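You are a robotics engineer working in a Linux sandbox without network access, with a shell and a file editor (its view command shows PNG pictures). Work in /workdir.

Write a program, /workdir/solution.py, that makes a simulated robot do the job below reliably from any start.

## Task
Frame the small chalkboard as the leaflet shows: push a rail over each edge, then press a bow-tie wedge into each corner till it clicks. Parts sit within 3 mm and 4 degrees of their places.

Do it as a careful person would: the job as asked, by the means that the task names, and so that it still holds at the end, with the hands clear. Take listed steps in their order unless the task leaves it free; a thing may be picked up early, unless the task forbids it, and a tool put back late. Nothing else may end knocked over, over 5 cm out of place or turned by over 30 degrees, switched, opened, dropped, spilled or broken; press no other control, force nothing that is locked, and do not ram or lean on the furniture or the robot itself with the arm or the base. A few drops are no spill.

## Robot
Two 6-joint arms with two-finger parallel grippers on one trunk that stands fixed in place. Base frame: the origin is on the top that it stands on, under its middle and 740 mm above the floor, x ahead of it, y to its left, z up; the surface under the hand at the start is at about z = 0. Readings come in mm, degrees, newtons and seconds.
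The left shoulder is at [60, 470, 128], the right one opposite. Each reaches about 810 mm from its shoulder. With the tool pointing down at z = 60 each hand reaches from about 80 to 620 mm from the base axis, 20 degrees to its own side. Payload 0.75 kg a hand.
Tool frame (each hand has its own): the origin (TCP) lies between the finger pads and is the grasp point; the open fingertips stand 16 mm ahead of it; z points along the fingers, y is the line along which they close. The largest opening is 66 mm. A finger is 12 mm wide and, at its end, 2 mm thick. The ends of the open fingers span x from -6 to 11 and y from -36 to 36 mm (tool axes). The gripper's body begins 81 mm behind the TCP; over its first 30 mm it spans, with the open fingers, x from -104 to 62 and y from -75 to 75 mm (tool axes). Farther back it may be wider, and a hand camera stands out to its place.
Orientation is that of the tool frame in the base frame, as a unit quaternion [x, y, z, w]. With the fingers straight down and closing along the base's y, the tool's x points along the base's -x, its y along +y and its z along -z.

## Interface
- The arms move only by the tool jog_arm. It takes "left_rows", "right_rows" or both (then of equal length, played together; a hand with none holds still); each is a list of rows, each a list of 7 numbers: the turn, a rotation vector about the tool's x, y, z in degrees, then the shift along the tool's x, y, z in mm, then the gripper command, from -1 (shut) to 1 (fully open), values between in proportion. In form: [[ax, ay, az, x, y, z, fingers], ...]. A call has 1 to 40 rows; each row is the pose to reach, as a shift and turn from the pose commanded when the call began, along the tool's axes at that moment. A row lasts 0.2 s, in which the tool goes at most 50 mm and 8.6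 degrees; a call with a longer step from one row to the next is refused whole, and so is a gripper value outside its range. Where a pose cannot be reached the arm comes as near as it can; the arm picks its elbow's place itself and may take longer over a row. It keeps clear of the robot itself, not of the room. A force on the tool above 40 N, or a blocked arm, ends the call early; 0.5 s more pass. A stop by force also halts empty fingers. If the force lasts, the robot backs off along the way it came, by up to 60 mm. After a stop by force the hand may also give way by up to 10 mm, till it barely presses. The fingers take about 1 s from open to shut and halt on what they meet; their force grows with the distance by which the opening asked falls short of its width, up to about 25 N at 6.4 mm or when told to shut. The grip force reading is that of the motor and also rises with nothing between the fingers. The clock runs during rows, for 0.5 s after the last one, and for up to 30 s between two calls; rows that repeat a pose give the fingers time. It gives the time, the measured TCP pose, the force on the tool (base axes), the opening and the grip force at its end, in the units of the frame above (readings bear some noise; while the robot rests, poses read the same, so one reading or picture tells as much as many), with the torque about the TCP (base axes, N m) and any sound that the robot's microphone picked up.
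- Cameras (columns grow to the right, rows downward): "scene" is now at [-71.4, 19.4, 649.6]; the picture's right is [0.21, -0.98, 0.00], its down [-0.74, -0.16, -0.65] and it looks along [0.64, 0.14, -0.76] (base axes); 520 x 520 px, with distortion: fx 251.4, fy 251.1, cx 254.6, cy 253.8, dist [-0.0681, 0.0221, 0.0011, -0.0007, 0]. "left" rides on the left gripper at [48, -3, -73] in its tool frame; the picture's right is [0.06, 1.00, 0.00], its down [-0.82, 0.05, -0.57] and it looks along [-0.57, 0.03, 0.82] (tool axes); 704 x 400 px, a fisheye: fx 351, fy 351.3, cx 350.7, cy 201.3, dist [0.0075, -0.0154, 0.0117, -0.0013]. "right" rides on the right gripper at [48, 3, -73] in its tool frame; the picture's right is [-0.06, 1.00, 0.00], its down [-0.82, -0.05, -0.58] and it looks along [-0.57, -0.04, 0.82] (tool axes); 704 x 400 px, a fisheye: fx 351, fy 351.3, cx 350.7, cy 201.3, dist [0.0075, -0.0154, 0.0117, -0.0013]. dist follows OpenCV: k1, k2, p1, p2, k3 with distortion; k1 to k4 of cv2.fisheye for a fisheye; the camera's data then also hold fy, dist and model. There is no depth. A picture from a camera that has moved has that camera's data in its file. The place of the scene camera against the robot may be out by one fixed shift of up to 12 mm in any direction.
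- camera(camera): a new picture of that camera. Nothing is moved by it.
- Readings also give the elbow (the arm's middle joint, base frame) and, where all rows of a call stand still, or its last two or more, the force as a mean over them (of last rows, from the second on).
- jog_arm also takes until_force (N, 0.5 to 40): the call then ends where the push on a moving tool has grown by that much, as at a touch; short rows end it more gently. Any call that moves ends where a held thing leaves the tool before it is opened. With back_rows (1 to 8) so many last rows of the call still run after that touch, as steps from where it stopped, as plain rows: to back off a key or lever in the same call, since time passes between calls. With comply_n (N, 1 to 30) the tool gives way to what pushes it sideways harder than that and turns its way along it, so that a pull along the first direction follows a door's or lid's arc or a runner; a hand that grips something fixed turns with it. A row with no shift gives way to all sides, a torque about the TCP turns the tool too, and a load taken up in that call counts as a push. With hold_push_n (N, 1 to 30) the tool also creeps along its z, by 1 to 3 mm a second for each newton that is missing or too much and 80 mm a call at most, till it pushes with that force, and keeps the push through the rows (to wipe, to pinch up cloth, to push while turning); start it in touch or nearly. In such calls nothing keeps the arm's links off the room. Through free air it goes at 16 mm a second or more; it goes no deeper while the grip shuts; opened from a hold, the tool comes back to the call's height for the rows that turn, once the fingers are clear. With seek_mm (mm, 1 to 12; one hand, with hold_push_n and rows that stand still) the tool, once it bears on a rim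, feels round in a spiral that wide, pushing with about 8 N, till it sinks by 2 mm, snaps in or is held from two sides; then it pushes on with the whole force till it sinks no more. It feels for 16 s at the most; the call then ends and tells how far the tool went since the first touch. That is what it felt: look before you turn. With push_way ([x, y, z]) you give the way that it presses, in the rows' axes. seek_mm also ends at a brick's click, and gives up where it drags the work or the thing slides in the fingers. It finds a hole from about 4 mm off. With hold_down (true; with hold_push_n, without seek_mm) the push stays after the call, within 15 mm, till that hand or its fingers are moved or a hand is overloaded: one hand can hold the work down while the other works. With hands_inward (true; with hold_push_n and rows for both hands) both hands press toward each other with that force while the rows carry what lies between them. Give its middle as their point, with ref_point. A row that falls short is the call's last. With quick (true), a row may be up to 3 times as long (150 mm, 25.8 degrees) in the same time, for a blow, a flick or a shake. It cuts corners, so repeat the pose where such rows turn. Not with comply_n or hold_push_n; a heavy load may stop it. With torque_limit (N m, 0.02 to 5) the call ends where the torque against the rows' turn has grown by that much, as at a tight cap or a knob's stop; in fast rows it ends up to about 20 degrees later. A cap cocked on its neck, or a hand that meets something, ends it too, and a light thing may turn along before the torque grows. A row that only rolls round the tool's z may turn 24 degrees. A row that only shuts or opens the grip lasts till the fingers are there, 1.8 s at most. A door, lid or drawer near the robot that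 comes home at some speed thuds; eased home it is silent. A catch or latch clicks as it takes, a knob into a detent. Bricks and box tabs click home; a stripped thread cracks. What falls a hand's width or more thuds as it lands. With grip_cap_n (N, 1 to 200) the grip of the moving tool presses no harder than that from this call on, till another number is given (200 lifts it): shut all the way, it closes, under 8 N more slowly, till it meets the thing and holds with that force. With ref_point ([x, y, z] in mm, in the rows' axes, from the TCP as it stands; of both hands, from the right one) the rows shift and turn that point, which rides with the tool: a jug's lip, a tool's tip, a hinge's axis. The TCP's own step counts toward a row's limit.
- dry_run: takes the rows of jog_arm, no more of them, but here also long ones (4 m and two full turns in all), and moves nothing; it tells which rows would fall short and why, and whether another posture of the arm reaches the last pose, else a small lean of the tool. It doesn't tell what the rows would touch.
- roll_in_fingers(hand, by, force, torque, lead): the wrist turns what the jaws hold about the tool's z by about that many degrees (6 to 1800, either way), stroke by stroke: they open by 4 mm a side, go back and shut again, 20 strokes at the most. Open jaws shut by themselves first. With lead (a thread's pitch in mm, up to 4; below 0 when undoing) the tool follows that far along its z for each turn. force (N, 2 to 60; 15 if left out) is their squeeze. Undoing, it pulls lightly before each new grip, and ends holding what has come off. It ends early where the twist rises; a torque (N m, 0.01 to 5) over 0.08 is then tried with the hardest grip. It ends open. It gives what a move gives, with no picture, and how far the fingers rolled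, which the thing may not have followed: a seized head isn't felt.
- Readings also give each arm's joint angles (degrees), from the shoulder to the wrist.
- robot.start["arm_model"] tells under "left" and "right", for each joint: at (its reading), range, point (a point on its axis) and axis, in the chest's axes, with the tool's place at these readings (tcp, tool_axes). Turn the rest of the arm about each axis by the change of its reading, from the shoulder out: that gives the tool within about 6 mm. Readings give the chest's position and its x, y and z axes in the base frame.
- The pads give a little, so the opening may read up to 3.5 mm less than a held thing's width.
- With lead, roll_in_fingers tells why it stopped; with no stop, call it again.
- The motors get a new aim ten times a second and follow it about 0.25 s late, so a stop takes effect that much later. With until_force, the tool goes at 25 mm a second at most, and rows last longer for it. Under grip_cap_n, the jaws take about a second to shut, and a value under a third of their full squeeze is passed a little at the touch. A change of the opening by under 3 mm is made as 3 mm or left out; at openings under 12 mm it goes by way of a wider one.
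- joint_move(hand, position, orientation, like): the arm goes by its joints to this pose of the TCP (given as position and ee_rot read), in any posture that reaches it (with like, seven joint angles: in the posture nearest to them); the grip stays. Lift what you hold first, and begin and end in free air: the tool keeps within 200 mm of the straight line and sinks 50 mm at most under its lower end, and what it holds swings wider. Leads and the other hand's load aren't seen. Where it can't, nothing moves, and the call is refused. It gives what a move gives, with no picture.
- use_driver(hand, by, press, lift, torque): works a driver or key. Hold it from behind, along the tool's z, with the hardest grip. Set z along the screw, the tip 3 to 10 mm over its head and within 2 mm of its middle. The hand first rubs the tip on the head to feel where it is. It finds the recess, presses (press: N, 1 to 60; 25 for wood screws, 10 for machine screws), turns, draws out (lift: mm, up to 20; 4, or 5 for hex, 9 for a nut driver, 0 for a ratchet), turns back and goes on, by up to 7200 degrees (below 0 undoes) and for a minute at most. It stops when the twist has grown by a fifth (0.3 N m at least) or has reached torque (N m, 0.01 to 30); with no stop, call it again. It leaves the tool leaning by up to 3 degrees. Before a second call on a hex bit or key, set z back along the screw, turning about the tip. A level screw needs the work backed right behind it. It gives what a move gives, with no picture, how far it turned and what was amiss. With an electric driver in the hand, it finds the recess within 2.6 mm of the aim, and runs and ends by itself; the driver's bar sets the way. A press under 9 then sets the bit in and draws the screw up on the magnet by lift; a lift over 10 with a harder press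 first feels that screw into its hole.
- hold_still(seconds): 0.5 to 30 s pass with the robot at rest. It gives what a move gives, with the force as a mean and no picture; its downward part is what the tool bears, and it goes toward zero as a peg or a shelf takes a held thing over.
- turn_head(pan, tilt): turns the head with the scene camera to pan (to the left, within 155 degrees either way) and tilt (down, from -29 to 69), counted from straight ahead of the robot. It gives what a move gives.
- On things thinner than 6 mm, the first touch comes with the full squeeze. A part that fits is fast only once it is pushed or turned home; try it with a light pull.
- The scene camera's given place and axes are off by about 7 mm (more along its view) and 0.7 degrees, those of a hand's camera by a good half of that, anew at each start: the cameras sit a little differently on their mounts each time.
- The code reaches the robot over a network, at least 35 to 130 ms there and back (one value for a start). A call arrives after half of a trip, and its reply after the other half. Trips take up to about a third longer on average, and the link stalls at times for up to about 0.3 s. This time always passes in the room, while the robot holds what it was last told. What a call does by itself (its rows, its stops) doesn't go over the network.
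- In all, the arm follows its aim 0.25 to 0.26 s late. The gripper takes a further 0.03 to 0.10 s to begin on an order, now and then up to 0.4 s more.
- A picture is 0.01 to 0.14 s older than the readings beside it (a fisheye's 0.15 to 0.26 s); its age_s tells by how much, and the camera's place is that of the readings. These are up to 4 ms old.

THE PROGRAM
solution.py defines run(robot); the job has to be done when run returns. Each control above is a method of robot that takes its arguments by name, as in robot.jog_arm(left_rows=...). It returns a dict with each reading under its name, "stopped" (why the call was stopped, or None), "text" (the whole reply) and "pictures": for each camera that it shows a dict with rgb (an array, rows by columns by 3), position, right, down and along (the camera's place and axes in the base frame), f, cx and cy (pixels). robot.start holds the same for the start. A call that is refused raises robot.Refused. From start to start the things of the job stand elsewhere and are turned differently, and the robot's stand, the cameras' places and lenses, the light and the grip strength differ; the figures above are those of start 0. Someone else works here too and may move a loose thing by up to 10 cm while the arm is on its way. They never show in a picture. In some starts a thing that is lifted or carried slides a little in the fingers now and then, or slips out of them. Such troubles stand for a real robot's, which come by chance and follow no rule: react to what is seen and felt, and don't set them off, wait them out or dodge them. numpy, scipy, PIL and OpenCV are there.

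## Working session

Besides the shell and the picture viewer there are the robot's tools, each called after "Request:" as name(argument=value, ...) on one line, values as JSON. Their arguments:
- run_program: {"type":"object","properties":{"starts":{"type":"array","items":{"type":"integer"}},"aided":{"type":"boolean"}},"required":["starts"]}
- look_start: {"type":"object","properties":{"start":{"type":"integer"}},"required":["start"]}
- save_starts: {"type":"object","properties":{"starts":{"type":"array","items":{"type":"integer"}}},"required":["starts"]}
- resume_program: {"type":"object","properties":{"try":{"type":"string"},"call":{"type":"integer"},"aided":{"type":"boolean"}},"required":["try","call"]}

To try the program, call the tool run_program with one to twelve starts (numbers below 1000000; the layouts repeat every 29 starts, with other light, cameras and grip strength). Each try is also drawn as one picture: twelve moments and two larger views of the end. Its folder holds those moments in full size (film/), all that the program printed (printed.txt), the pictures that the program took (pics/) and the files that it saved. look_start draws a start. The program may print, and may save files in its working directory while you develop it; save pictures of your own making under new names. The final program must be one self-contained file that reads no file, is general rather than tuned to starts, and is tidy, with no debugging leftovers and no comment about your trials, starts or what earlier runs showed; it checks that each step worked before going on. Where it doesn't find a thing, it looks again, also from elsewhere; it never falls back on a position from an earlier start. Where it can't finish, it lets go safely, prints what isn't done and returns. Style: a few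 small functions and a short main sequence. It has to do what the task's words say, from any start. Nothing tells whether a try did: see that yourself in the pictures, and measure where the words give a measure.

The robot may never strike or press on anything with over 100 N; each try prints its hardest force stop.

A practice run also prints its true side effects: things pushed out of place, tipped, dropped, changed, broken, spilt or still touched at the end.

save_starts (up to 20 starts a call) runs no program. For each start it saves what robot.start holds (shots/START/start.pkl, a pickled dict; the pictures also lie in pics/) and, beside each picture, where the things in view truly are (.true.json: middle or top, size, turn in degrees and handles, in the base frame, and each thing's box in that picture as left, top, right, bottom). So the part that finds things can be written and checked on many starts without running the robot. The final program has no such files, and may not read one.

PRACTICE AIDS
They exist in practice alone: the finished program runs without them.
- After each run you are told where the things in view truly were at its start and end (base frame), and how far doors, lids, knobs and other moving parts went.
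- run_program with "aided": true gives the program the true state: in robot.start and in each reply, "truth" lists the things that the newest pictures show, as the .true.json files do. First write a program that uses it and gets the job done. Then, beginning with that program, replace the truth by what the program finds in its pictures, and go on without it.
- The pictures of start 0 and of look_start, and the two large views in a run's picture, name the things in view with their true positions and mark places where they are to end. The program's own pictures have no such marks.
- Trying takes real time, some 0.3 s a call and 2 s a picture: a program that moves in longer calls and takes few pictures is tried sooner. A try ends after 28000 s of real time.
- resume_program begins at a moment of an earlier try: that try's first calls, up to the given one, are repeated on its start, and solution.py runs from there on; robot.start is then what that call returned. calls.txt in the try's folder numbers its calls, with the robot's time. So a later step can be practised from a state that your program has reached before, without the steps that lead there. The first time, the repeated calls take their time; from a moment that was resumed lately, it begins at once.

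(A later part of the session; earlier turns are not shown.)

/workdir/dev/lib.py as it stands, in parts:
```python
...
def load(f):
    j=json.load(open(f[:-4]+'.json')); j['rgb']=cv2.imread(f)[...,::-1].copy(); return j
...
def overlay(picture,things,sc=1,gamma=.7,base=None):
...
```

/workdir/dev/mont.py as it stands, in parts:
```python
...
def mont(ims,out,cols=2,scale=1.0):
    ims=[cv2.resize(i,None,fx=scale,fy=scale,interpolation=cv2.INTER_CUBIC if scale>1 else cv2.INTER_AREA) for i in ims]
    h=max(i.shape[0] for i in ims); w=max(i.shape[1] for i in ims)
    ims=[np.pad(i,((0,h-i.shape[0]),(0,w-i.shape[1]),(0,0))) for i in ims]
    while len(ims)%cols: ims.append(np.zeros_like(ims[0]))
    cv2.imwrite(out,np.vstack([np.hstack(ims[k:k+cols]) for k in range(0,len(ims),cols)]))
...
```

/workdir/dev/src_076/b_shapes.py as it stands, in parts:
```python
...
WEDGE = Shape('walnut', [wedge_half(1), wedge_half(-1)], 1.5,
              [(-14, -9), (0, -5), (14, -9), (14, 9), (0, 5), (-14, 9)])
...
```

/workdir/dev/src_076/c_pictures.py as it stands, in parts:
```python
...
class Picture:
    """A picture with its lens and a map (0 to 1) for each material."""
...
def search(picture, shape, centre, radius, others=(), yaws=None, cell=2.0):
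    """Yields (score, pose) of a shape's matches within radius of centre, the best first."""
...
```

Request:
run_program(starts=[136,137,138,139,140,141,142,143,144,145,146,147])

```text
start 136: the program ran to its end; ended at 1085 s after 636 calls; force stops 0; side effects: none; picture: runs/077_start136/film.png
truly, at the start (base frame, mm): grooved frame rail middle [314.0, 424.0, 11.0], turned -179.0 degrees; grooved frame rail middle [274.0, 14.0, 11.0], turned -18.0 degrees; grooved frame rail middle [318.0, -90.0, 11.0], turned -5.0 degrees; grooved frame rail middle [264.0, 347.0, 11.0], turned -177.0 degrees; bow-tie wedge middle [279.0, 507.0, 7.0], turned 110.0 degrees; bow-tie wedge middle [426.0, 504.0, 7.0], turned 34.0 degrees; bow-tie wedge middle [488.0, -126.0, 7.0], turned 65.0 degrees; bow-tie wedge middle [203.0, -174.0, 7.0], turned -20.0 degrees; small lettered chalkboard middle [310.0, 175.0, 8.0], turned -90.0 degrees; frame leaflet middle [544.0, 127.0, 133.0], turned -91.0 degrees; pumpkin rib middle [315.0, -299.0, 67.0], turned 90.0 degrees; pumpkin rib middle [250.0, -299.0, 67.0], turned 90.0 degrees; pumpkin rib middle [380.0, -299.0, 67.0], turned 90.0 degrees
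truly, at the end (base frame, mm): grooved frame rail middle [312.0, 265.0, 11.0], turned 180.0 degrees; grooved frame rail middle [220.0, 173.0, 11.0], turned -90.0 degrees; grooved frame rail middle [312.0, 80.0, 11.0], turned 0.0 degrees; grooved frame rail middle [405.0, 173.0, 11.0], turned 90.0 degrees; bow-tie wedge middle [222.0, 83.0, 20.0], turned -90.0 degrees; bow-tie wedge middle [402.0, 82.0, 20.0], turned -180.0 degrees; bow-tie wedge middle [403.0, 263.0, 20.0], turned 90.0 degrees; bow-tie wedge middle [222.0, 263.0, 20.0], turned 180.0 degrees; pumpkin rib middle [250.0, -299.0, 67.0], turned 90.0 degrees; pumpkin rib middle [315.0, -299.0, 67.0], turned 90.0 degrees; pumpkin rib middle [380.0, -299.0, 67.0], turned 90.0 degrees; slotted oak stand middle [315.0, -485.0, 64.0], turned -90.0 degrees; lantern roof middle [235.0, 722.0, 34.0], turned -88.0 degrees; pumpkin leaflet middle [569.0, -485.0, 133.0], turned -90.0 degrees; small lettered chalkboard middle [313.0, 172.0, 8.0], turned -90.0 degrees; grooved corner post middle [260.0, 850.0, 70.0], turned 0.0 degrees
The chalkboard is framed.

start 137: the program ran to its end; ended at 1244 s after 701 calls; force stops 0; side effects: none; picture: runs/077_start137/film.png
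truly, at the start (base frame, mm): grooved frame rail middle [322.0, 368.0, 11.0], turned 33.0 degrees; grooved frame rail middle [339.0, -78.0, 11.0], turned 1.0 degrees; grooved frame rail middle [310.0, -130.0, 11.0], turned 0.0 degrees; grooved frame rail middle [345.0, -9.0, 11.0], turned -171.0 degrees; bow-tie wedge middle [154.0, 371.0, 7.0], turned 44.0 degrees; bow-tie wedge middle [349.0, 482.0, 7.0], turned -174.0 degrees; bow-tie wedge middle [253.0, -214.0, 7.0], turned 136.0 degrees; bow-tie wedge middle [317.0, -273.0, 7.0], turned -124.0 degrees; pumpkin rib middle [380.0, -349.0, 67.0], turned 90.0 degrees; pumpkin rib middle [315.0, -349.0, 67.0], turned 90.0 degrees; slotted oak stand middle [315.0, -535.0, 64.0], turned -90.0 degrees; pumpkin leaflet middle [569.0, -535.0, 133.0], turned -90.0 degrees; pumpkin rib middle [250.0, -349.0, 67.0], turned 90.0 degrees; small lettered chalkboard middle [310.0, 125.0, 8.0], turned -90.0 degrees; frame leaflet middle [569.0, 125.0, 133.0], turned -90.0 degrees; lantern roof middle [235.0, 672.0, 34.0], turned -88.0 degrees
truly, at the end (base frame, mm): grooved frame rail middle [312.0, 219.0, 11.0], turned 179.0 degrees; grooved frame rail middle [403.0, 125.0, 11.0], turned 89.0 degrees; grooved frame rail middle [219.0, 127.0, 11.0], turned -91.0 degrees; grooved frame rail middle [310.0, 34.0, 11.0], turned -1.0 degrees; bow-tie wedge middle [400.0, 36.0, 20.0], turned -1.0 degrees; bow-tie wedge middle [220.0, 37.0, 20.0], turned 90.0 degrees; bow-tie wedge middle [402.0, 215.0, 20.0], turned -91.0 degrees; bow-tie wedge middle [222.0, 218.0, 20.0], turned 0.0 degrees; pumpkin rib middle [250.0, -349.0, 67.0], turned 90.0 degrees; pumpkin rib middle [315.0, -349.0, 67.0], turned 90.0 degrees; pumpkin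 rib middle [380.0, -349.0, 67.0], turned 90.0 degrees; slotted oak stand middle [315.0, -535.0, 64.0], turned -90.0 degrees; lantern roof middle [235.0, 672.0, 34.0], turned -88.0 degrees; grooved corner post middle [260.0, 800.0, 70.0], turned 0.0 degrees; grooved corner post middle [330.0, 800.0, 70.0], turned 90.0 degrees; carrying ring middle [100.0, 730.0, 24.0], turned -60.0 degrees
The chalkboard is framed.

start 138: the program ran to its end; ended at 1166 s after 634 calls; force stops 0; side effects: none; picture: runs/077_start138/film.png
truly, at the start (base frame, mm): grooved frame rail middle [381.0, 467.0, 11.0], turned -164.0 degrees; grooved frame rail middle [308.0, 56.0, 11.0], turned -170.0 degrees; grooved frame rail middle [291.0, -66.0, 11.0], turned 179.0 degrees; grooved frame rail middle [394.0, 615.0, 11.0], turned -24.0 degrees; bow-tie wedge middle [415.0, 338.0, 7.0], turned -175.0 degrees; bow-tie wedge middle [347.0, 360.0, 7.0], turned 85.0 degrees; bow-tie wedge middle [227.0, -186.0, 7.0], turned 80.0 degrees; bow-tie wedge middle [466.0, 70.0, 7.0], turned 72.0 degrees; pumpkin rib middle [300.0, -249.0, 67.0], turned 90.0 degrees; pumpkin rib middle [365.0, -249.0, 67.0], turned 90.0 degrees; pumpkin rib middle [430.0, -249.0, 67.0], turned 90.0 degrees; small lettered chalkboard middle [360.0, 225.0, 8.0], turned -90.0 degrees; frame leaflet middle [619.0, 225.0, 133.0], turned -90.0 degrees
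truly, at the end (base frame, mm): grooved frame rail middle [455.0, 224.0, 11.0], turned 90.0 degrees; grooved frame rail middle [364.0, 132.0, 11.0], turned 0.0 degrees; grooved frame rail middle [271.0, 225.0, 11.0], turned -90.0 degrees; grooved frame rail middle [363.0, 317.0, 11.0], turned 180.0 degrees; bow-tie wedge middle [454.0, 134.0, 20.0], turned 0.0 degrees; bow-tie wedge middle [273.0, 135.0, 20.0], turned -90.0 degrees; bow-tie wedge middle [273.0, 315.0, 20.0], turned -180.0 degrees; bow-tie wedge middle [453.0, 314.0, 20.0], turned 90.0 degrees; pumpkin rib middle [300.0, -249.0, 67.0], turned 90.0 degrees; pumpkin rib middle [365.0, -249.0, 67.0], turned 90.0 degrees; slotted oak stand middle [365.0, -435.0, 64.0], turned -90.0 degrees; pumpkin rib middle [430.0, -249.0, 67.0], turned 90.0 degrees; small lettered chalkboard middle [363.0, 224.0, 8.0], turned -90.0 degrees; lantern roof middle [285.0, 772.0, 34.0], turned -88.0 degrees; pumpkin leaflet middle [619.0, -435.0, 133.0], turned -90.0 degrees
The chalkboard is framed.

start 139: the program ran to its end; ended at 1119 s after 641 calls; force stops 0; side effects: none; picture: runs/077_start139/film.png
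truly, at the start (base frame, mm): grooved frame rail middle [294.0, 386.0, 11.0], turned -168.0 degrees; grooved frame rail middle [372.0, -59.0, 11.0], turned -3.0 degrees; grooved frame rail middle [448.0, -156.0, 11.0], turned 160.0 degrees; grooved frame rail middle [269.0, 272.0, 11.0], turned -173.0 degrees; bow-tie wedge middle [426.0, 279.0, 7.0], turned -64.0 degrees; bow-tie wedge middle [367.0, 479.0, 7.0], turned 166.0 degrees; bow-tie wedge middle [383.0, 7.0, 7.0], turned -19.0 degrees; bow-tie wedge middle [213.0, -226.0, 7.0], turned -63.0 degrees; small lettered chalkboard middle [360.0, 125.0, 8.0], turned -90.0 degrees; pumpkin rib middle [365.0, -349.0, 67.0], turned 90.0 degrees; pumpkin rib middle [300.0, -349.0, 67.0], turned 90.0 degrees; pumpkin rib middle [430.0, -349.0, 67.0], turned 90.0 degrees; frame leaflet middle [593.0, 238.0, 133.0], turned -93.0 degrees
truly, at the end (base frame, mm): grooved frame rail middle [364.0, 219.0, 11.0], turned 179.0 degrees; grooved frame rail middle [455.0, 126.0, 11.0], turned 89.0 degrees; grooved frame rail middle [362.0, 35.0, 11.0], turned -1.0 degrees; grooved frame rail middle [271.0, 128.0, 11.0], turned -91.0 degrees; bow-tie wedge middle [452.0, 36.0, 20.0], turned 0.0 degrees; bow-tie wedge middle [272.0, 38.0, 20.0], turned 89.0 degrees; bow-tie wedge middle [454.0, 216.0, 20.0], turned 89.0 degrees; bow-tie wedge middle [274.0, 218.0, 20.0], turned 0.0 degrees; pumpkin rib middle [300.0, -349.0, 67.0], turned 90.0 degrees; pumpkin rib middle [365.0, -349.0, 67.0], turned 90.0 degrees; pumpkin rib middle [430.0, -349.0, 67.0], turned 90.0 degrees; slotted oak stand middle [365.0, -535.0, 64.0], turned -90.0 degrees; lantern roof middle [285.0, 672.0, 34.0], turned -88.0 degrees; carrying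 ring middle [150.0, 730.0, 24.0], turned -60.0 degrees; grooved corner post middle [310.0, 800.0, 70.0], turned 0.0 degrees; grooved corner post middle [380.0, 800.0, 70.0], turned 90.0 degrees
The chalkboard is framed.

start 140: the program ran to its end; ended at 1338 s after 759 calls; force stops 0; side effects: none; picture: runs/077_start140/film.png
truly, at the start (base frame, mm): grooved frame rail middle [402.0, 408.0, 11.0], turned 3.0 degrees; grooved frame rail middle [347.0, -66.0, 11.0], turned 6.0 degrees; grooved frame rail middle [360.0, -130.0, 11.0], turned 0.0 degrees; grooved frame rail middle [305.0, 270.0, 11.0], turned -169.0 degrees; bow-tie wedge middle [181.0, 399.0, 7.0], turned -176.0 degrees; bow-tie wedge middle [505.0, 503.0, 7.0], turned 61.0 degrees; bow-tie wedge middle [241.0, -198.0, 7.0], turned 63.0 degrees; bow-tie wedge middle [203.0, 44.0, 7.0], turned 145.0 degrees; small lettered chalkboard middle [360.0, 125.0, 8.0], turned -90.0 degrees; frame leaflet middle [598.0, 68.0, 133.0], turned -95.0 degrees; pumpkin rib middle [300.0, -349.0, 67.0], turned 90.0 degrees; pumpkin rib middle [365.0, -349.0, 67.0], turned 90.0 degrees; pumpkin rib middle [430.0, -349.0, 67.0], turned 90.0 degrees
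truly, at the end (base frame, mm): grooved frame rail middle [360.0, 223.0, 11.0], turned 180.0 degrees; grooved frame rail middle [452.0, 130.0, 11.0], turned 90.0 degrees; grooved frame rail middle [360.0, 39.0, 11.0], turned 0.0 degrees; grooved frame rail middle [267.0, 131.0, 11.0], turned -90.0 degrees; bow-tie wedge middle [269.0, 41.0, 20.0], turned 90.0 degrees; bow-tie wedge middle [450.0, 40.0, 20.0], turned 0.0 degrees; bow-tie wedge middle [270.0, 222.0, 20.0], turned 180.0 degrees; bow-tie wedge middle [450.0, 220.0, 20.0], turned -90.0 degrees; pumpkin rib middle [300.0, -349.0, 67.0], turned 90.0 degrees; pumpkin rib middle [365.0, -349.0, 67.0], turned 90.0 degrees; pumpkin rib middle [430.0, -349.0, 67.0], turned 90.0 degrees; slotted oak stand middle [365.0, -535.0, 64.0], turned -90.0 degrees; lantern roof middle [285.0, 672.0, 34.0], turned -88.0 degrees; carrying ring middle [150.0, 730.0, 24.0], turned -60.0 degrees; grooved corner post middle [310.0, 800.0, 70.0], turned 0.0 degrees; grooved corner post middle [380.0, 800.0, 70.0], turned 90.0 degrees
The chalkboard is framed.

start 141: the program ran to its end; ended at 3647 s after 1663 calls; force stops 0; side effects: none; picture: runs/077_start141/film.png
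truly, at the start (base frame, mm): grooved frame rail middle [369.0, 396.0, 11.0], turned -170.0 degrees; grooved frame rail middle [312.0, -82.0, 11.0], turned 168.0 degrees; grooved frame rail middle [421.0, -188.0, 11.0], turned -167.0 degrees; grooved frame rail middle [377.0, 299.0, 11.0], turned 172.0 degrees; bow-tie wedge middle [365.0, 487.0, 7.0], turned 109.0 degrees; bow-tie wedge middle [540.0, 483.0, 7.0], turned 111.0 degrees; bow-tie wedge middle [243.0, 23.0, 7.0], turned 166.0 degrees; bow-tie wedge middle [237.0, 82.0, 7.0], turned 102.0 degrees; pumpkin rib middle [365.0, -349.0, 67.0], turned 90.0 degrees; pumpkin rib middle [430.0, -349.0, 67.0], turned 90.0 degrees; slotted oak stand middle [365.0, -535.0, 64.0], turned -90.0 degrees; pumpkin rib middle [300.0, -349.0, 67.0], turned 90.0 degrees; pumpkin leaflet middle [619.0, -535.0, 133.0], turned -90.0 degrees; lantern roof middle [285.0, 672.0, 34.0], turned -88.0 degrees; small lettered chalkboard middle [360.0, 125.0, 8.0], turned -90.0 degrees; grooved corner post middle [310.0, 800.0, 70.0], turned 0.0 degrees
truly, at the end (base frame, mm): grooved frame rail middle [360.0, 218.0, 11.0], turned -180.0 degrees; grooved frame rail middle [360.0, 34.0, 11.0], turned 0.0 degrees; grooved frame rail middle [267.0, 126.0, 11.0], turned -90.0 degrees; grooved frame rail middle [452.0, 126.0, 11.0], turned 90.0 degrees; bow-tie wedge middle [365.0, 487.0, 7.0], turned 109.0 degrees; bow-tie wedge middle [540.0, 483.0, 7.0], turned 111.0 degrees; bow-tie wedge middle [230.0, -45.0, 7.0], turned -45.0 degrees; bow-tie wedge middle [169.0, -45.0, 7.0], turned 75.0 degrees; pumpkin rib middle [300.0, -349.0, 67.0], turned 90.0 degrees; pumpkin rib middle [365.0, -349.0, 67.0], turned 90.0 degrees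; pumpkin rib middle [430.0, -349.0, 67.0], turned 90.0 degrees; slotted oak stand middle [365.0, -535.0, 64.0], turned -90.0 degrees; lantern roof middle [285.0, 672.0, 34.0], turned -88.0 degrees; carrying ring middle [150.0, 730.0, 24.0], turned -60.0 degrees; grooved corner post middle [310.0, 800.0, 70.0], turned 0.0 degrees; grooved corner post middle [380.0, 800.0, 70.0], turned 90.0 degrees
Gave up: not all parts were found. Not done: press in wedge 1, press in wedge 2, press in wedge 3, press in wedge 4

start 142: the program ran to its end; ended at 1468 s after 778 calls; force stops 0; side effects: none; picture: runs/077_start142/film.png
truly, at the start (base frame, mm): grooved frame rail middle [333.0, 382.0, 11.0], turned 171.0 degrees; grooved frame rail middle [350.0, -71.0, 11.0], turned -2.0 degrees; grooved frame rail middle [307.0, -173.0, 11.0], turned 9.0 degrees; grooved frame rail middle [312.0, 264.0, 11.0], turned -177.0 degrees; bow-tie wedge middle [183.0, 436.0, 7.0], turned -75.0 degrees; bow-tie wedge middle [504.0, 498.0, 7.0], turned 134.0 degrees; bow-tie wedge middle [329.0, -10.0, 7.0], turned 177.0 degrees; bow-tie wedge middle [462.0, -1.0, 7.0], turned -164.0 degrees; small lettered chalkboard middle [360.0, 125.0, 8.0], turned -90.0 degrees; frame leaflet middle [609.0, 88.0, 133.0], turned -88.0 degrees; pumpkin rib middle [300.0, -349.0, 67.0], turned 90.0 degrees; pumpkin rib middle [365.0, -349.0, 67.0], turned 90.0 degrees; pumpkin rib middle [430.0, -349.0, 67.0], turned 90.0 degrees; lantern roof middle [285.0, 672.0, 34.0], turned -88.0 degrees; grooved corner post middle [380.0, 800.0, 70.0], turned 90.0 degrees; grooved corner post middle [310.0, 800.0, 70.0], turned 0.0 degrees
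truly, at the end (base frame, mm): grooved frame rail middle [360.0, 216.0, 11.0], turned -180.0 degrees; grooved frame rail middle [453.0, 124.0, 11.0], turned 90.0 degrees; grooved frame rail middle [361.0, 32.0, 11.0], turned 0.0 degrees; grooved frame rail middle [268.0, 124.0, 11.0], turned -90.0 degrees; bow-tie wedge middle [271.0, 34.0, 20.0], turned 90.0 degrees; bow-tie wedge middle [451.0, 34.0, 20.0], turned 0.0 degrees; bow-tie wedge middle [270.0, 214.0, 20.0], turned 0.0 degrees; bow-tie wedge middle [450.0, 214.0, 20.0], turned -90.0 degrees; pumpkin rib middle [300.0, -349.0, 67.0], turned 90.0 degrees; pumpkin rib middle [365.0, -349.0, 67.0], turned 90.0 degrees; pumpkin rib middle [430.0, -349.0, 67.0], turned 90.0 degrees; slotted oak stand middle [365.0, -535.0, 64.0], turned -90.0 degrees; lantern roof middle [285.0, 672.0, 34.0], turned -88.0 degrees; carrying ring middle [150.0, 730.0, 24.0], turned -60.0 degrees; grooved corner post middle [310.0, 800.0, 70.0], turned 0.0 degrees; grooved corner post middle [380.0, 800.0, 70.0], turned 90.0 degrees
The chalkboard is framed.

start 143: the program ran to its end; ended at 5171 s after 2650 calls; force stops 0; side effects: none; picture: runs/077_start143/film.png
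truly, at the start (base frame, mm): grooved frame rail middle [313.0, 454.0, 11.0], turned 170.0 degrees; grooved frame rail middle [225.0, -17.0, 11.0], turned 10.0 degrees; grooved frame rail middle [425.0, -160.0, 11.0], turned 4.0 degrees; grooved frame rail middle [370.0, 354.0, 11.0], turned -173.0 degrees; bow-tie wedge middle [395.0, 529.0, 7.0], turned -3.0 degrees; bow-tie wedge middle [349.0, 272.0, 7.0], turned -153.0 degrees; bow-tie wedge middle [568.0, -222.0, 7.0], turned 13.0 degrees; bow-tie wedge middle [405.0, -45.0, 7.0], turned 141.0 degrees; small lettered chalkboard middle [360.0, 125.0, 8.0], turned -90.0 degrees; frame leaflet middle [616.0, 110.0, 133.0], turned -91.0 degrees; pumpkin rib middle [365.0, -349.0, 67.0], turned 90.0 degrees; pumpkin rib middle [300.0, -349.0, 67.0], turned 90.0 degrees; pumpkin rib middle [430.0, -349.0, 67.0], turned 90.0 degrees; lantern roof middle [285.0, 672.0, 34.0], turned -88.0 degrees; mug middle [635.0, 685.0, 48.0], turned 60.0 degrees
truly, at the end (base frame, mm): grooved frame rail middle [378.0, 213.0, 11.0], turned 178.0 degrees; grooved frame rail middle [278.0, 125.0, 11.0], turned -91.0 degrees; grooved frame rail middle [369.0, 29.0, 11.0], turned -2.0 degrees; grooved frame rail middle [465.0, 118.0, 11.0], turned 87.0 degrees; bow-tie wedge middle [467.0, 207.0, 26.0], turned 92.0 degrees; bow-tie wedge middle [278.0, 35.0, 20.0], turned 89.0 degrees; bow-tie wedge middle [568.0, -222.0, 7.0], turned 13.0 degrees; bow-tie wedge middle [459.0, 28.0, 20.0], turned 178.0 degrees; pumpkin rib middle [300.0, -349.0, 67.0], turned 90.0 degrees; pumpkin rib middle [365.0, -349.0, 67.0], turned 90.0 degrees; pumpkin rib middle [430.0, -349.0, 67.0], turned 90.0 degrees; slotted oak stand middle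 [365.0, -535.0, 64.0], turned -90.0 degrees; lantern roof middle [285.0, 672.0, 34.0], turned -88.0 degrees; carrying ring middle [150.0, 730.0, 24.0], turned -60.0 degrees; grooved corner post middle [310.0, 800.0, 70.0], turned 0.0 degrees; grooved corner post middle [380.0, 800.0, 70.0], turned 90.0 degrees
Gave up: a wedge did not click. Not done: press in wedge 3, press in wedge 4

start 144: the program ran to its end; ended at 1090 s after 583 calls; force stops 0; side effects: none; picture: runs/077_start144/film.png
truly, at the start (base frame, mm): grooved frame rail middle [324.0, 372.0, 11.0], turned 180.0 degrees; grooved frame rail middle [353.0, -67.0, 11.0], turned 3.0 degrees; grooved frame rail middle [290.0, -166.0, 11.0], turned -2.0 degrees; grooved frame rail middle [370.0, 310.0, 11.0], turned -179.0 degrees; bow-tie wedge middle [244.0, 170.0, 7.0], turned 179.0 degrees; bow-tie wedge middle [186.0, 456.0, 7.0], turned -105.0 degrees; bow-tie wedge middle [392.0, -5.0, 7.0], turned 53.0 degrees; bow-tie wedge middle [436.0, -209.0, 7.0], turned -169.0 degrees; small lettered chalkboard middle [360.0, 125.0, 8.0], turned -90.0 degrees; frame leaflet middle [600.0, 180.0, 133.0], turned -89.0 degrees; pumpkin rib middle [300.0, -349.0, 67.0], turned 90.0 degrees; pumpkin rib middle [365.0, -349.0, 67.0], turned 90.0 degrees; pumpkin rib middle [430.0, -349.0, 67.0], turned 90.0 degrees
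truly, at the end (base frame, mm): grooved frame rail middle [360.0, 217.0, 11.0], turned 180.0 degrees; grooved frame rail middle [361.0, 33.0, 11.0], turned 0.0 degrees; grooved frame rail middle [268.0, 125.0, 11.0], turned -90.0 degrees; grooved frame rail middle [453.0, 125.0, 11.0], turned 90.0 degrees; bow-tie wedge middle [450.0, 215.0, 20.0], turned -90.0 degrees; bow-tie wedge middle [271.0, 35.0, 20.0], turned 90.0 degrees; bow-tie wedge middle [451.0, 35.0, 20.0], turned 179.0 degrees; bow-tie wedge middle [270.0, 215.0, 20.0], turned 0.0 degrees; pumpkin rib middle [300.0, -349.0, 67.0], turned 90.0 degrees; pumpkin rib middle [365.0, -349.0, 67.0], turned 90.0 degrees; pumpkin rib middle [430.0, -349.0, 67.0], turned 90.0 degrees; slotted oak stand middle [365.0, -535.0, 64.0], turned -90.0 degrees; lantern roof middle [285.0, 672.0, 34.0], turned -88.0 degrees; carrying ring middle [150.0, 730.0, 24.0], turned -60.0 degrees; grooved corner post middle [310.0, 800.0, 70.0], turned 0.0 degrees; grooved corner post middle [380.0, 800.0, 70.0], turned 90.0 degrees
The chalkboard is framed.

start 145: the program ran to its end; ended at 1200 s after 707 calls; force stops 0; side effects: none; picture: runs/077_start145/film.png
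truly, at the start (base frame, mm): grooved frame rail middle [298.0, 423.0, 11.0], turned 96.0 degrees; grooved frame rail middle [296.0, -28.0, 11.0], turned 172.0 degrees; grooved frame rail middle [292.0, -134.0, 11.0], turned 3.0 degrees; grooved frame rail middle [245.0, 272.0, 11.0], turned -3.0 degrees; bow-tie wedge middle [491.0, 461.0, 7.0], turned 8.0 degrees; bow-tie wedge middle [444.0, 324.0, 7.0], turned 124.0 degrees; bow-tie wedge middle [229.0, -227.0, 7.0], turned -60.0 degrees; bow-tie wedge middle [400.0, -242.0, 7.0], turned -50.0 degrees; pumpkin rib middle [365.0, -349.0, 67.0], turned 90.0 degrees; pumpkin rib middle [430.0, -349.0, 67.0], turned 90.0 degrees; slotted oak stand middle [365.0, -535.0, 64.0], turned -90.0 degrees; pumpkin rib middle [300.0, -349.0, 67.0], turned 90.0 degrees; pumpkin leaflet middle [619.0, -535.0, 133.0], turned -90.0 degrees; frame leaflet middle [605.0, 202.0, 133.0], turned -93.0 degrees; small lettered chalkboard middle [360.0, 125.0, 8.0], turned -90.0 degrees; lantern roof middle [285.0, 672.0, 34.0], turned -88.0 degrees
truly, at the end (base frame, mm): grooved frame rail middle [363.0, 218.0, 11.0], turned 179.0 degrees; grooved frame rail middle [270.0, 127.0, 11.0], turned -90.0 degrees; grooved frame rail middle [362.0, 33.0, 11.0], turned -1.0 degrees; grooved frame rail middle [454.0, 124.0, 11.0], turned 90.0 degrees; bow-tie wedge middle [452.0, 34.0, 20.0], turned 0.0 degrees; bow-tie wedge middle [271.0, 37.0, 20.0], turned -90.0 degrees; bow-tie wedge middle [453.0, 214.0, 20.0], turned -91.0 degrees; bow-tie wedge middle [272.0, 217.0, 20.0], turned 180.0 degrees; pumpkin rib middle [300.0, -349.0, 67.0], turned 90.0 degrees; pumpkin rib middle [365.0, -349.0, 67.0], turned 90.0 degrees; pumpkin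 rib middle [430.0, -349.0, 67.0], turned 90.0 degrees; slotted oak stand middle [365.0, -535.0, 64.0], turned -90.0 degrees; lantern roof middle [285.0, 672.0, 34.0], turned -88.0 degrees; carrying ring middle [150.0, 730.0, 24.0], turned -60.0 degrees; grooved corner post middle [310.0, 800.0, 70.0], turned 0.0 degrees; grooved corner post middle [380.0, 800.0, 70.0], turned 90.0 degrees
The chalkboard is framed.

start 146: the program ran to its end; ended at 1224 s after 688 calls; force stops 0; side effects: none; picture: runs/077_start146/film.png
truly, at the start (base frame, mm): grooved frame rail middle [368.0, 389.0, 11.0], turned 2.0 degrees; grooved frame rail middle [349.0, -31.0, 11.0], turned 23.0 degrees; grooved frame rail middle [522.0, -236.0, 11.0], turned -177.0 degrees; grooved frame rail middle [314.0, 313.0, 11.0], turned -170.0 degrees; bow-tie wedge middle [388.0, 475.0, 7.0], turned 108.0 degrees; bow-tie wedge middle [588.0, 485.0, 7.0], turned 20.0 degrees; bow-tie wedge middle [183.0, -221.0, 7.0], turned 93.0 degrees; bow-tie wedge middle [370.0, -202.0, 7.0], turned -111.0 degrees; small lettered chalkboard middle [360.0, 125.0, 8.0], turned -90.0 degrees; frame leaflet middle [609.0, 154.0, 133.0], turned -91.0 degrees; pumpkin rib middle [365.0, -349.0, 67.0], turned 90.0 degrees; pumpkin rib middle [300.0, -349.0, 67.0], turned 90.0 degrees; pumpkin rib middle [430.0, -349.0, 67.0], turned 90.0 degrees
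truly, at the end (base frame, mm): grooved frame rail middle [361.0, 214.0, 11.0], turned 180.0 degrees; grooved frame rail middle [363.0, 30.0, 11.0], turned 0.0 degrees; grooved frame rail middle [270.0, 122.0, 11.0], turned -89.0 degrees; grooved frame rail middle [454.0, 122.0, 11.0], turned 91.0 degrees; bow-tie wedge middle [273.0, 32.0, 20.0], turned -90.0 degrees; bow-tie wedge middle [453.0, 32.0, 20.0], turned 0.0 degrees; bow-tie wedge middle [271.0, 213.0, 20.0], turned -180.0 degrees; bow-tie wedge middle [451.0, 212.0, 20.0], turned -90.0 degrees; pumpkin rib middle [300.0, -349.0, 67.0], turned 90.0 degrees; pumpkin rib middle [365.0, -349.0, 67.0], turned 90.0 degrees; pumpkin rib middle [430.0, -349.0, 67.0], turned 90.0 degrees; slotted oak stand middle [365.0, -535.0, 64.0], turned -90.0 degrees; lantern roof middle [285.0, 672.0, 34.0], turned -88.0 degrees; carrying ring middle [150.0, 730.0, 24.0], turned -60.0 degrees; grooved corner post middle [310.0, 800.0, 70.0], turned 0.0 degrees; grooved corner post middle [380.0, 800.0, 70.0], turned 90.0 degrees
The chalkboard is framed.

start 147: the program ran to its end; ended at 1170 s after 654 calls; force stops 0; side effects: none; picture: runs/077_start147/film.png
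truly, at the start (base frame, mm): grooved frame rail middle [286.0, 368.0, 11.0], turned 180.0 degrees; grooved frame rail middle [194.0, -61.0, 11.0], turned -3.0 degrees; grooved frame rail middle [208.0, -151.0, 11.0], turned 1.0 degrees; grooved frame rail middle [260.0, 310.0, 11.0], turned 180.0 degrees; bow-tie wedge middle [358.0, 429.0, 7.0], turned -5.0 degrees; bow-tie wedge middle [222.0, 251.0, 7.0], turned -136.0 degrees; bow-tie wedge middle [270.0, -272.0, 7.0], turned -18.0 degrees; bow-tie wedge middle [381.0, -248.0, 7.0], turned 147.0 degrees; frame leaflet middle [498.0, 75.0, 133.0], turned -95.0 degrees; small lettered chalkboard middle [260.0, 125.0, 8.0], turned -90.0 degrees; pumpkin rib middle [330.0, -349.0, 67.0], turned 90.0 degrees; pumpkin rib middle [265.0, -349.0, 67.0], turned 90.0 degrees; pumpkin rib middle [200.0, -349.0, 67.0], turned 90.0 degrees
truly, at the end (base frame, mm): grooved frame rail middle [261.0, 218.0, 11.0], turned 180.0 degrees; grooved frame rail middle [261.0, 34.0, 11.0], turned 0.0 degrees; grooved frame rail middle [169.0, 127.0, 11.0], turned -90.0 degrees; grooved frame rail middle [353.0, 126.0, 11.0], turned 90.0 degrees; bow-tie wedge middle [171.0, 37.0, 20.0], turned -90.0 degrees; bow-tie wedge middle [351.0, 36.0, 20.0], turned -1.0 degrees; bow-tie wedge middle [171.0, 217.0, 20.0], turned 180.0 degrees; bow-tie wedge middle [351.0, 216.0, 20.0], turned -90.0 degrees; pumpkin rib middle [265.0, -349.0, 67.0], turned 90.0 degrees; pumpkin rib middle [200.0, -349.0, 67.0], turned 90.0 degrees; pumpkin rib middle [330.0, -349.0, 67.0], turned 90.0 degrees; slotted oak stand middle [265.0, -535.0, 64.0], turned -90.0 degrees; lantern roof middle [185.0, 672.0, 34.0], turned -88.0 degrees; pumpkin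 leaflet middle [519.0, -535.0, 133.0], turned -90.0 degrees; grooved corner post middle [280.0, 800.0, 70.0], turned 90.0 degrees; mug middle [535.0, 685.0, 48.0], turned 60.0 degrees
The chalkboard is framed.
```

```bash
cd /workdir; ls runs/077_start141; ls runs/077_start141/pics | grep scene.png | tr '\n' ' '; echo; ls runs/077_start143/pics | wc -l; head -c 600 runs/077_start141/calls.txt; cat dev/lib.py | head -80; cat dev/mont.py
```

```text
calls.txt
film
film.png
pics
printed.txt
solution.py
000_scene.png 005_scene.png 034_scene.png 036_scene.png 038_scene.png 040_scene.png 1003_scene.png 1005_scene.png 1007_scene.png 1009_scene.png 1083_scene.png 1085_scene.png 1087_scene.png 1089_scene.png 1158_scene.png 1160_scene.png 1162_scene.png 1164_scene.png 1230_scene.png 1232_scene.png 1234_scene.png 1236_scene.png 130_scene.png 1311_scene.png 1313_scene.png 1315_scene.png 1317_scene.png 132_scene.png 134_scene.png 136_scene.png 1391_scene.png 1393_scene.png 1395_scene.png 1397_scene.png 1472_scene.png 1474_scene.png 1476_scene.png 1478_scene.png 1546_scene.png 1548_scene.png 1550_scene.png 1552_scene.png 1619_scene.png 1621_scene.png 1623_scene.png 1625_scene.png 1700_scene.png 1702_scene.png 1704_scene.png 1706_scene.png 209_scene.png 211_scene.png 213_scene.png 215_scene.png 281_scene.png 283_scene.png 285_scene.png 287_scene.png 366_scene.png 368_scene.png 370_scene.png 372_scene.png 429_scene.png 431_scene.png 433_scene.png 435_scene.png 489_scene.png 491_scene.png 493_scene.png 495_scene.png 560_scene.png 562_scene.png 564_scene.png 566_scene.png 632_scene.png 634_scene.png 636_scene.png 638_scene.png 699_scene.png 701_scene.png 703_scene.png 705_scene.png 775_scene.png 777_scene.png 779_scene.png 781_scene.png 857_scene.png 859_scene.png 861_scene.png 863_scene.png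 929_scene.png 931_scene.png 933_scene.png 935_scene.png 
626
1 3.4 s jog_arm
2 6.0 s jog_arm
3 7.2 s turn_head
4 7.3 s camera
5 9.3 s jog_arm
6 9.4 s camera
7 9.6 s dry_run
8 14.6 s jog_arm
9 14.7 s camera
10 15.0 s dry_run
11 19.2 s jog_arm
12 19.4 s camera
13 19.6 s dry_run
14 24.3 s jog_arm
15 24.4 s camera
16 24.9 s dry_run
17 29.2 s jog_arm
18 29.3 s camera
19 29.6 s dry_run
20 35.7 s jog_arm
21 35.8 s camera
22 36.0 s dry_run
23 42.7 s jog_arm
24 42.8 s camera
25 49.2 s jog_arm
26 50.3 s turn_head
27 50.4 s camera
28 55.3 s turn_head
29 55.4 s camera
30 57.3 s turn_head
31 57.4 s camera
32 59.0 s turn_head
33 59.1 s camera
34 59.4 s dry_run
35 64.import glob,json,pickle,os,sys
import os
for f in sorted(glob.glob('/workdir/src/[a-y]_*.py')): exec(compile(open(f).read(),f,'exec'))
np.set_printoptions(precision=2,suppress=True,linewidth=200)
SH=dict(B=BOARD,R=RAIL,W=WEDGE)
def load(f):
    j=json.load(open(f[:-4]+'.json')); j['rgb']=cv2.imread(f)[...,::-1].copy(); return j
class FakeRobot:
    def __init__(s,start): s.start=start
def overlay(picture,things,sc=1,gamma=.7,base=None):
    im=np.uint8(255*(picture.data['rgb'][...,::-1]/255.)**gamma) if base is None else cv2.cvtColor(np.uint8(255*np.nan_to_num(picture.maps[base]).clip(0,1)),cv2.COLOR_GRAY2BGR)
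    im=cv2.resize(im,None,fx=sc,fy=sc,interpolation=cv2.INTER_CUBIC)
    for k,(shape,R,t) in enumerate(things):
        i=shape.outline(-R.T@t)
        for other,M,o in things[:k]+things[k+1:]: i&=~other.hides((shape.points@R.T+t-o)@M,-o@M)
        for u in picture.pixels(shape.points[i]@R.T+t):
            if np.isfinite(u).all() and abs(u).max()<2000: cv2.circle(im,np.int32(((u+.5)*sc-.5)*16),12,(0,0,255),-1,cv2.LINE_AA,4)
    m=cv2.resize(np.uint8(np.isnan(picture.maps['mat'])),None,fx=sc,fy=sc,interpolation=cv2.INTER_NEAREST); im[m>0,0]=np.minimum(im[m>0,0].astype(int)+70,255)
    return im
def seen(arm,parts,jit=np.zeros(6)):
    p,R=arm.camera(); p,R=p+jit[:3],turn(jit[3:])@R
    return [(a.shape,R.T@rz(a.pose[2]),R.T@(on_mat(a.pose,a.z)-p)) for a in parts]+([arm.load.seen()] if arm.load else [])
_fit=fit
def fit(*a):
    global LAST
    LAST=_fit(*a); return LAST
def rundir(run): return sorted(glob.glob('/workdir/runs/%03d_start%s'%(int(str(run).split('/')[0]),(str(run)+'/*').split('/')[1])))[0]
def getlog(run):
    L=pickle.load(open(rundir(run)+'/log.pkl','rb'))
    for l in L:
        if 'data' in l: l['data']['rgb']=cv2.imdecode(l['data']['png'],1)[...,::-1].copy()
    return L
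def start(n): return pickle.load(open(f'/workdir/shots/{n}/start.pkl','rb'))
def mkpart(W,nm,slot,z):
    p=Part.__new__(Part); p.world,p.shape,p.slot,p.z=W,SH[nm],slot,z; return p
def restore(l,after=False):
    """world, arm and picture as they were at a log entry"""
    W=World(FakeRobot(start(0))); A=getattr(W,l['arm']); A.read(l['reply'])
    P=Picture(l['data']); A.mount=A.mount[0],A.reading[1].T@P.R
    W.x=l['x'].copy(); W.cov=np.float64(l['cov']); parts=l['parts']; ld=l['load']; W.jit=np.zeros(6)
    if after and 'x1' in l: W.x=l['x1'][:-6].copy(); parts=l['parts1']; W.jit=l['x1'][-6:]
    if after and 'load1' in l: ld=l['load1']
    W.parts=[mkpart(W,*p) for p in parts]
    W.board=[p for p in W.parts if p.shape is BOARD][0]
    if ld:
        A.load=Load.__new__(Load); A.load.arm,A.load.part,A.load.R,A.load.t=A,mkpart(W,ld[0],None,0),ld[1],ld[2]
    return W,A,A.picture(l['data'])
def unsnap(path):
    import io,zlib
    class U(pickle.Unpickler):
        def persistent_load(s,k): return globals()[k[1]]
    W,n=U(io.BytesIO(zlib.decompress(open(path,'rb').read()))).load(); W.room.free=np.float32(W.room.free); [p.__dict__.setdefault('tried',[]) for p in W.parts]; return W
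import sys,cv2,numpy as np
def mont(ims,out,cols=2,scale=1.0):
    ims=[cv2.resize(i,None,fx=scale,fy=scale,interpolation=cv2.INTER_CUBIC if scale>1 else cv2.INTER_AREA) for i in ims]
    h=max(i.shape[0] for i in ims); w=max(i.shape[1] for i in ims)
    ims=[np.pad(i,((0,h-i.shape[0]),(0,w-i.shape[1]),(0,0))) for i in ims]
    while len(ims)%cols: ims.append(np.zeros_like(ims[0]))
    cv2.imwrite(out,np.vstack([np.hstack(ims[k:k+cols]) for k in range(0,len(ims),cols)]))
if __name__=='__main__':
    out,cols,scale=sys.argv[1],int(sys.argv[2]),float(sys.argv[3])
    ims=[]
    for f in sys.argv[4:]:
        i=cv2.imread(f); cv2.putText(i,f.split('/')[-1][:-4],(5,15),0,0.5,(0,255,255),1); ims.append(i)
    mont(ims,out,cols,scale)
```

View /workdir/runs/077_start141/film.png

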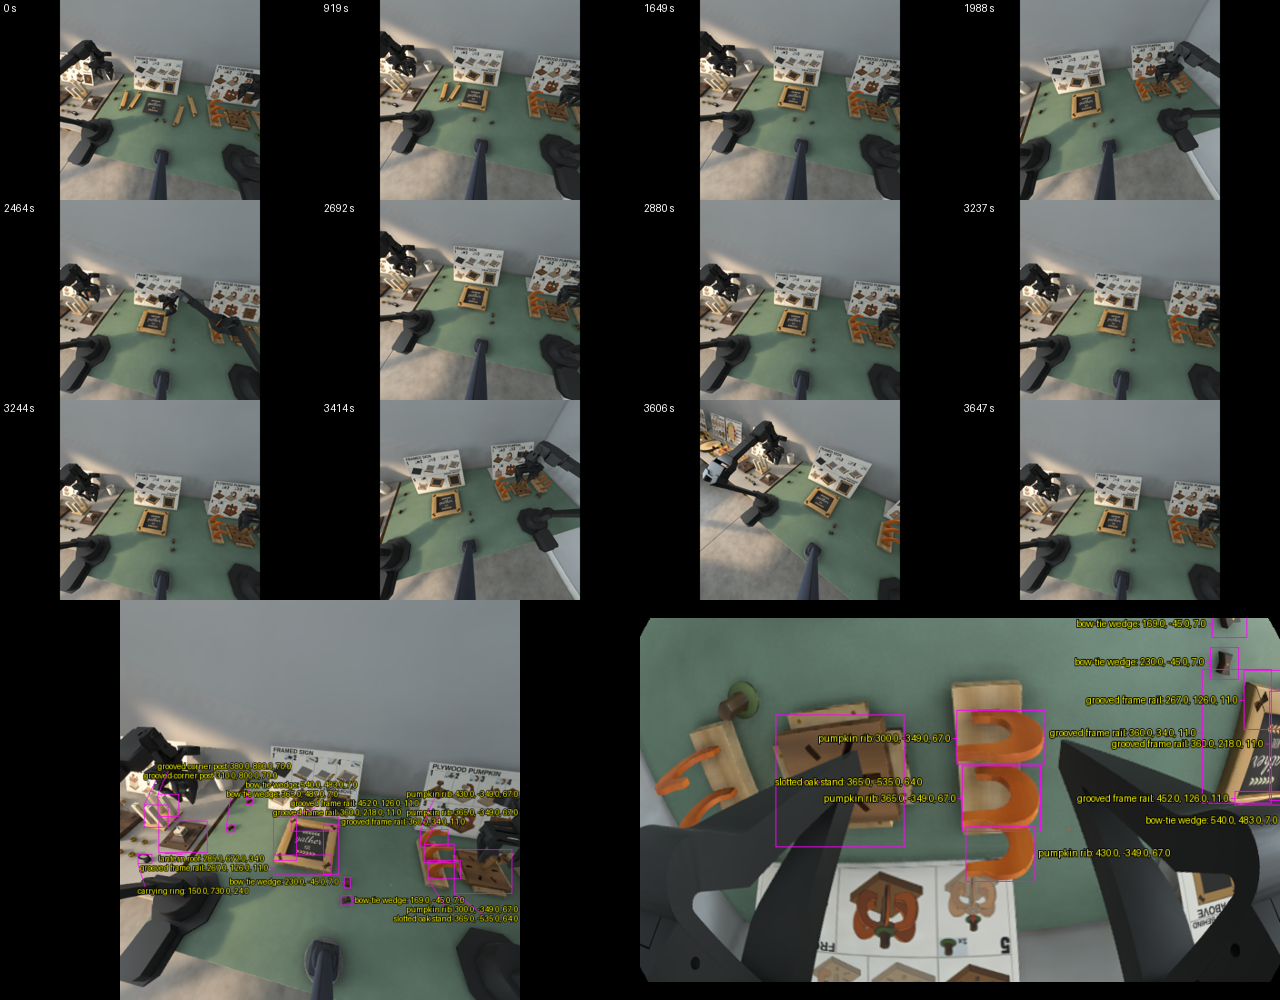

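```bash
cd /workdir/dev; ls ../runs/077_start141/pics | grep png | sort -n | sed -n 10,40p | tr '\n' ' '; cat > t98.py <<'E'
from lib import *
import mont
d='../runs/077_start141/pics/'
ims=[]
for n in ['034_scene','036_scene','1700_scene']:
    P=Picture(load(d+n+'.png'))
    print(n,[(round(float(s),2),p[:2].round().tolist()) for s,p in itertools.islice(search(P,WEDGE,np.array([330,170]),520,cell=3),7)])
    if n!='1700_scene': ims+=[overlay(P,[],3)[350:900,150:850],overlay(P,[],3,base='walnut')[350:900,150:850]]
mont.mont(ims,'m1.png',2)
E
python t98.py
```

```text
026_left.png 030_left.png 034_scene.png 036_scene.png 038_scene.png 040_scene.png 044_left.png 047_left.png 055_left.png 063_left.png 068_left.png 074_left.png 081_left.png 089_left.png 091_left.png 097_left.png 101_right.png 104_right.png 108_right.png 111_right.png 115_right.png 118_right.png 124_right.png 130_scene.png 132_scene.png 134_scene.png 136_scene.png 139_left.png 142_left.png 146_left.png 149_left.png 034_scene [(0.81, [243.0, 32.0]), (0.76, [234.0, 92.0]), (0.07, [318.0, -178.0]), (0.05, [216.0, -46.0]), (-0.0, [300.0, 656.0]), (-0.0, [669.0, -106.0]), (-0.0, [609.0, -115.0])]
036_scene [(0.84, [240.0, 32.0]), (0.77, [234.0, 92.0]), (-0.0, [213.0, -43.0]), (-0.0, [294.0, 656.0]), (-0.0, [612.0, -94.0]), (-0.0, [675.0, -112.0]), (-0.0, [642.0, -106.0])]
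1700_scene [(0.83, [228.0, -34.0]), (0.71, [168.0, -34.0]), (-0.0, [297.0, 656.0]), (-0.0, [672.0, -121.0]), (-0.0, [678.0, -94.0]), (-0.0, [630.0, -118.0]), (-0.0, [675.0, -205.0])]
```

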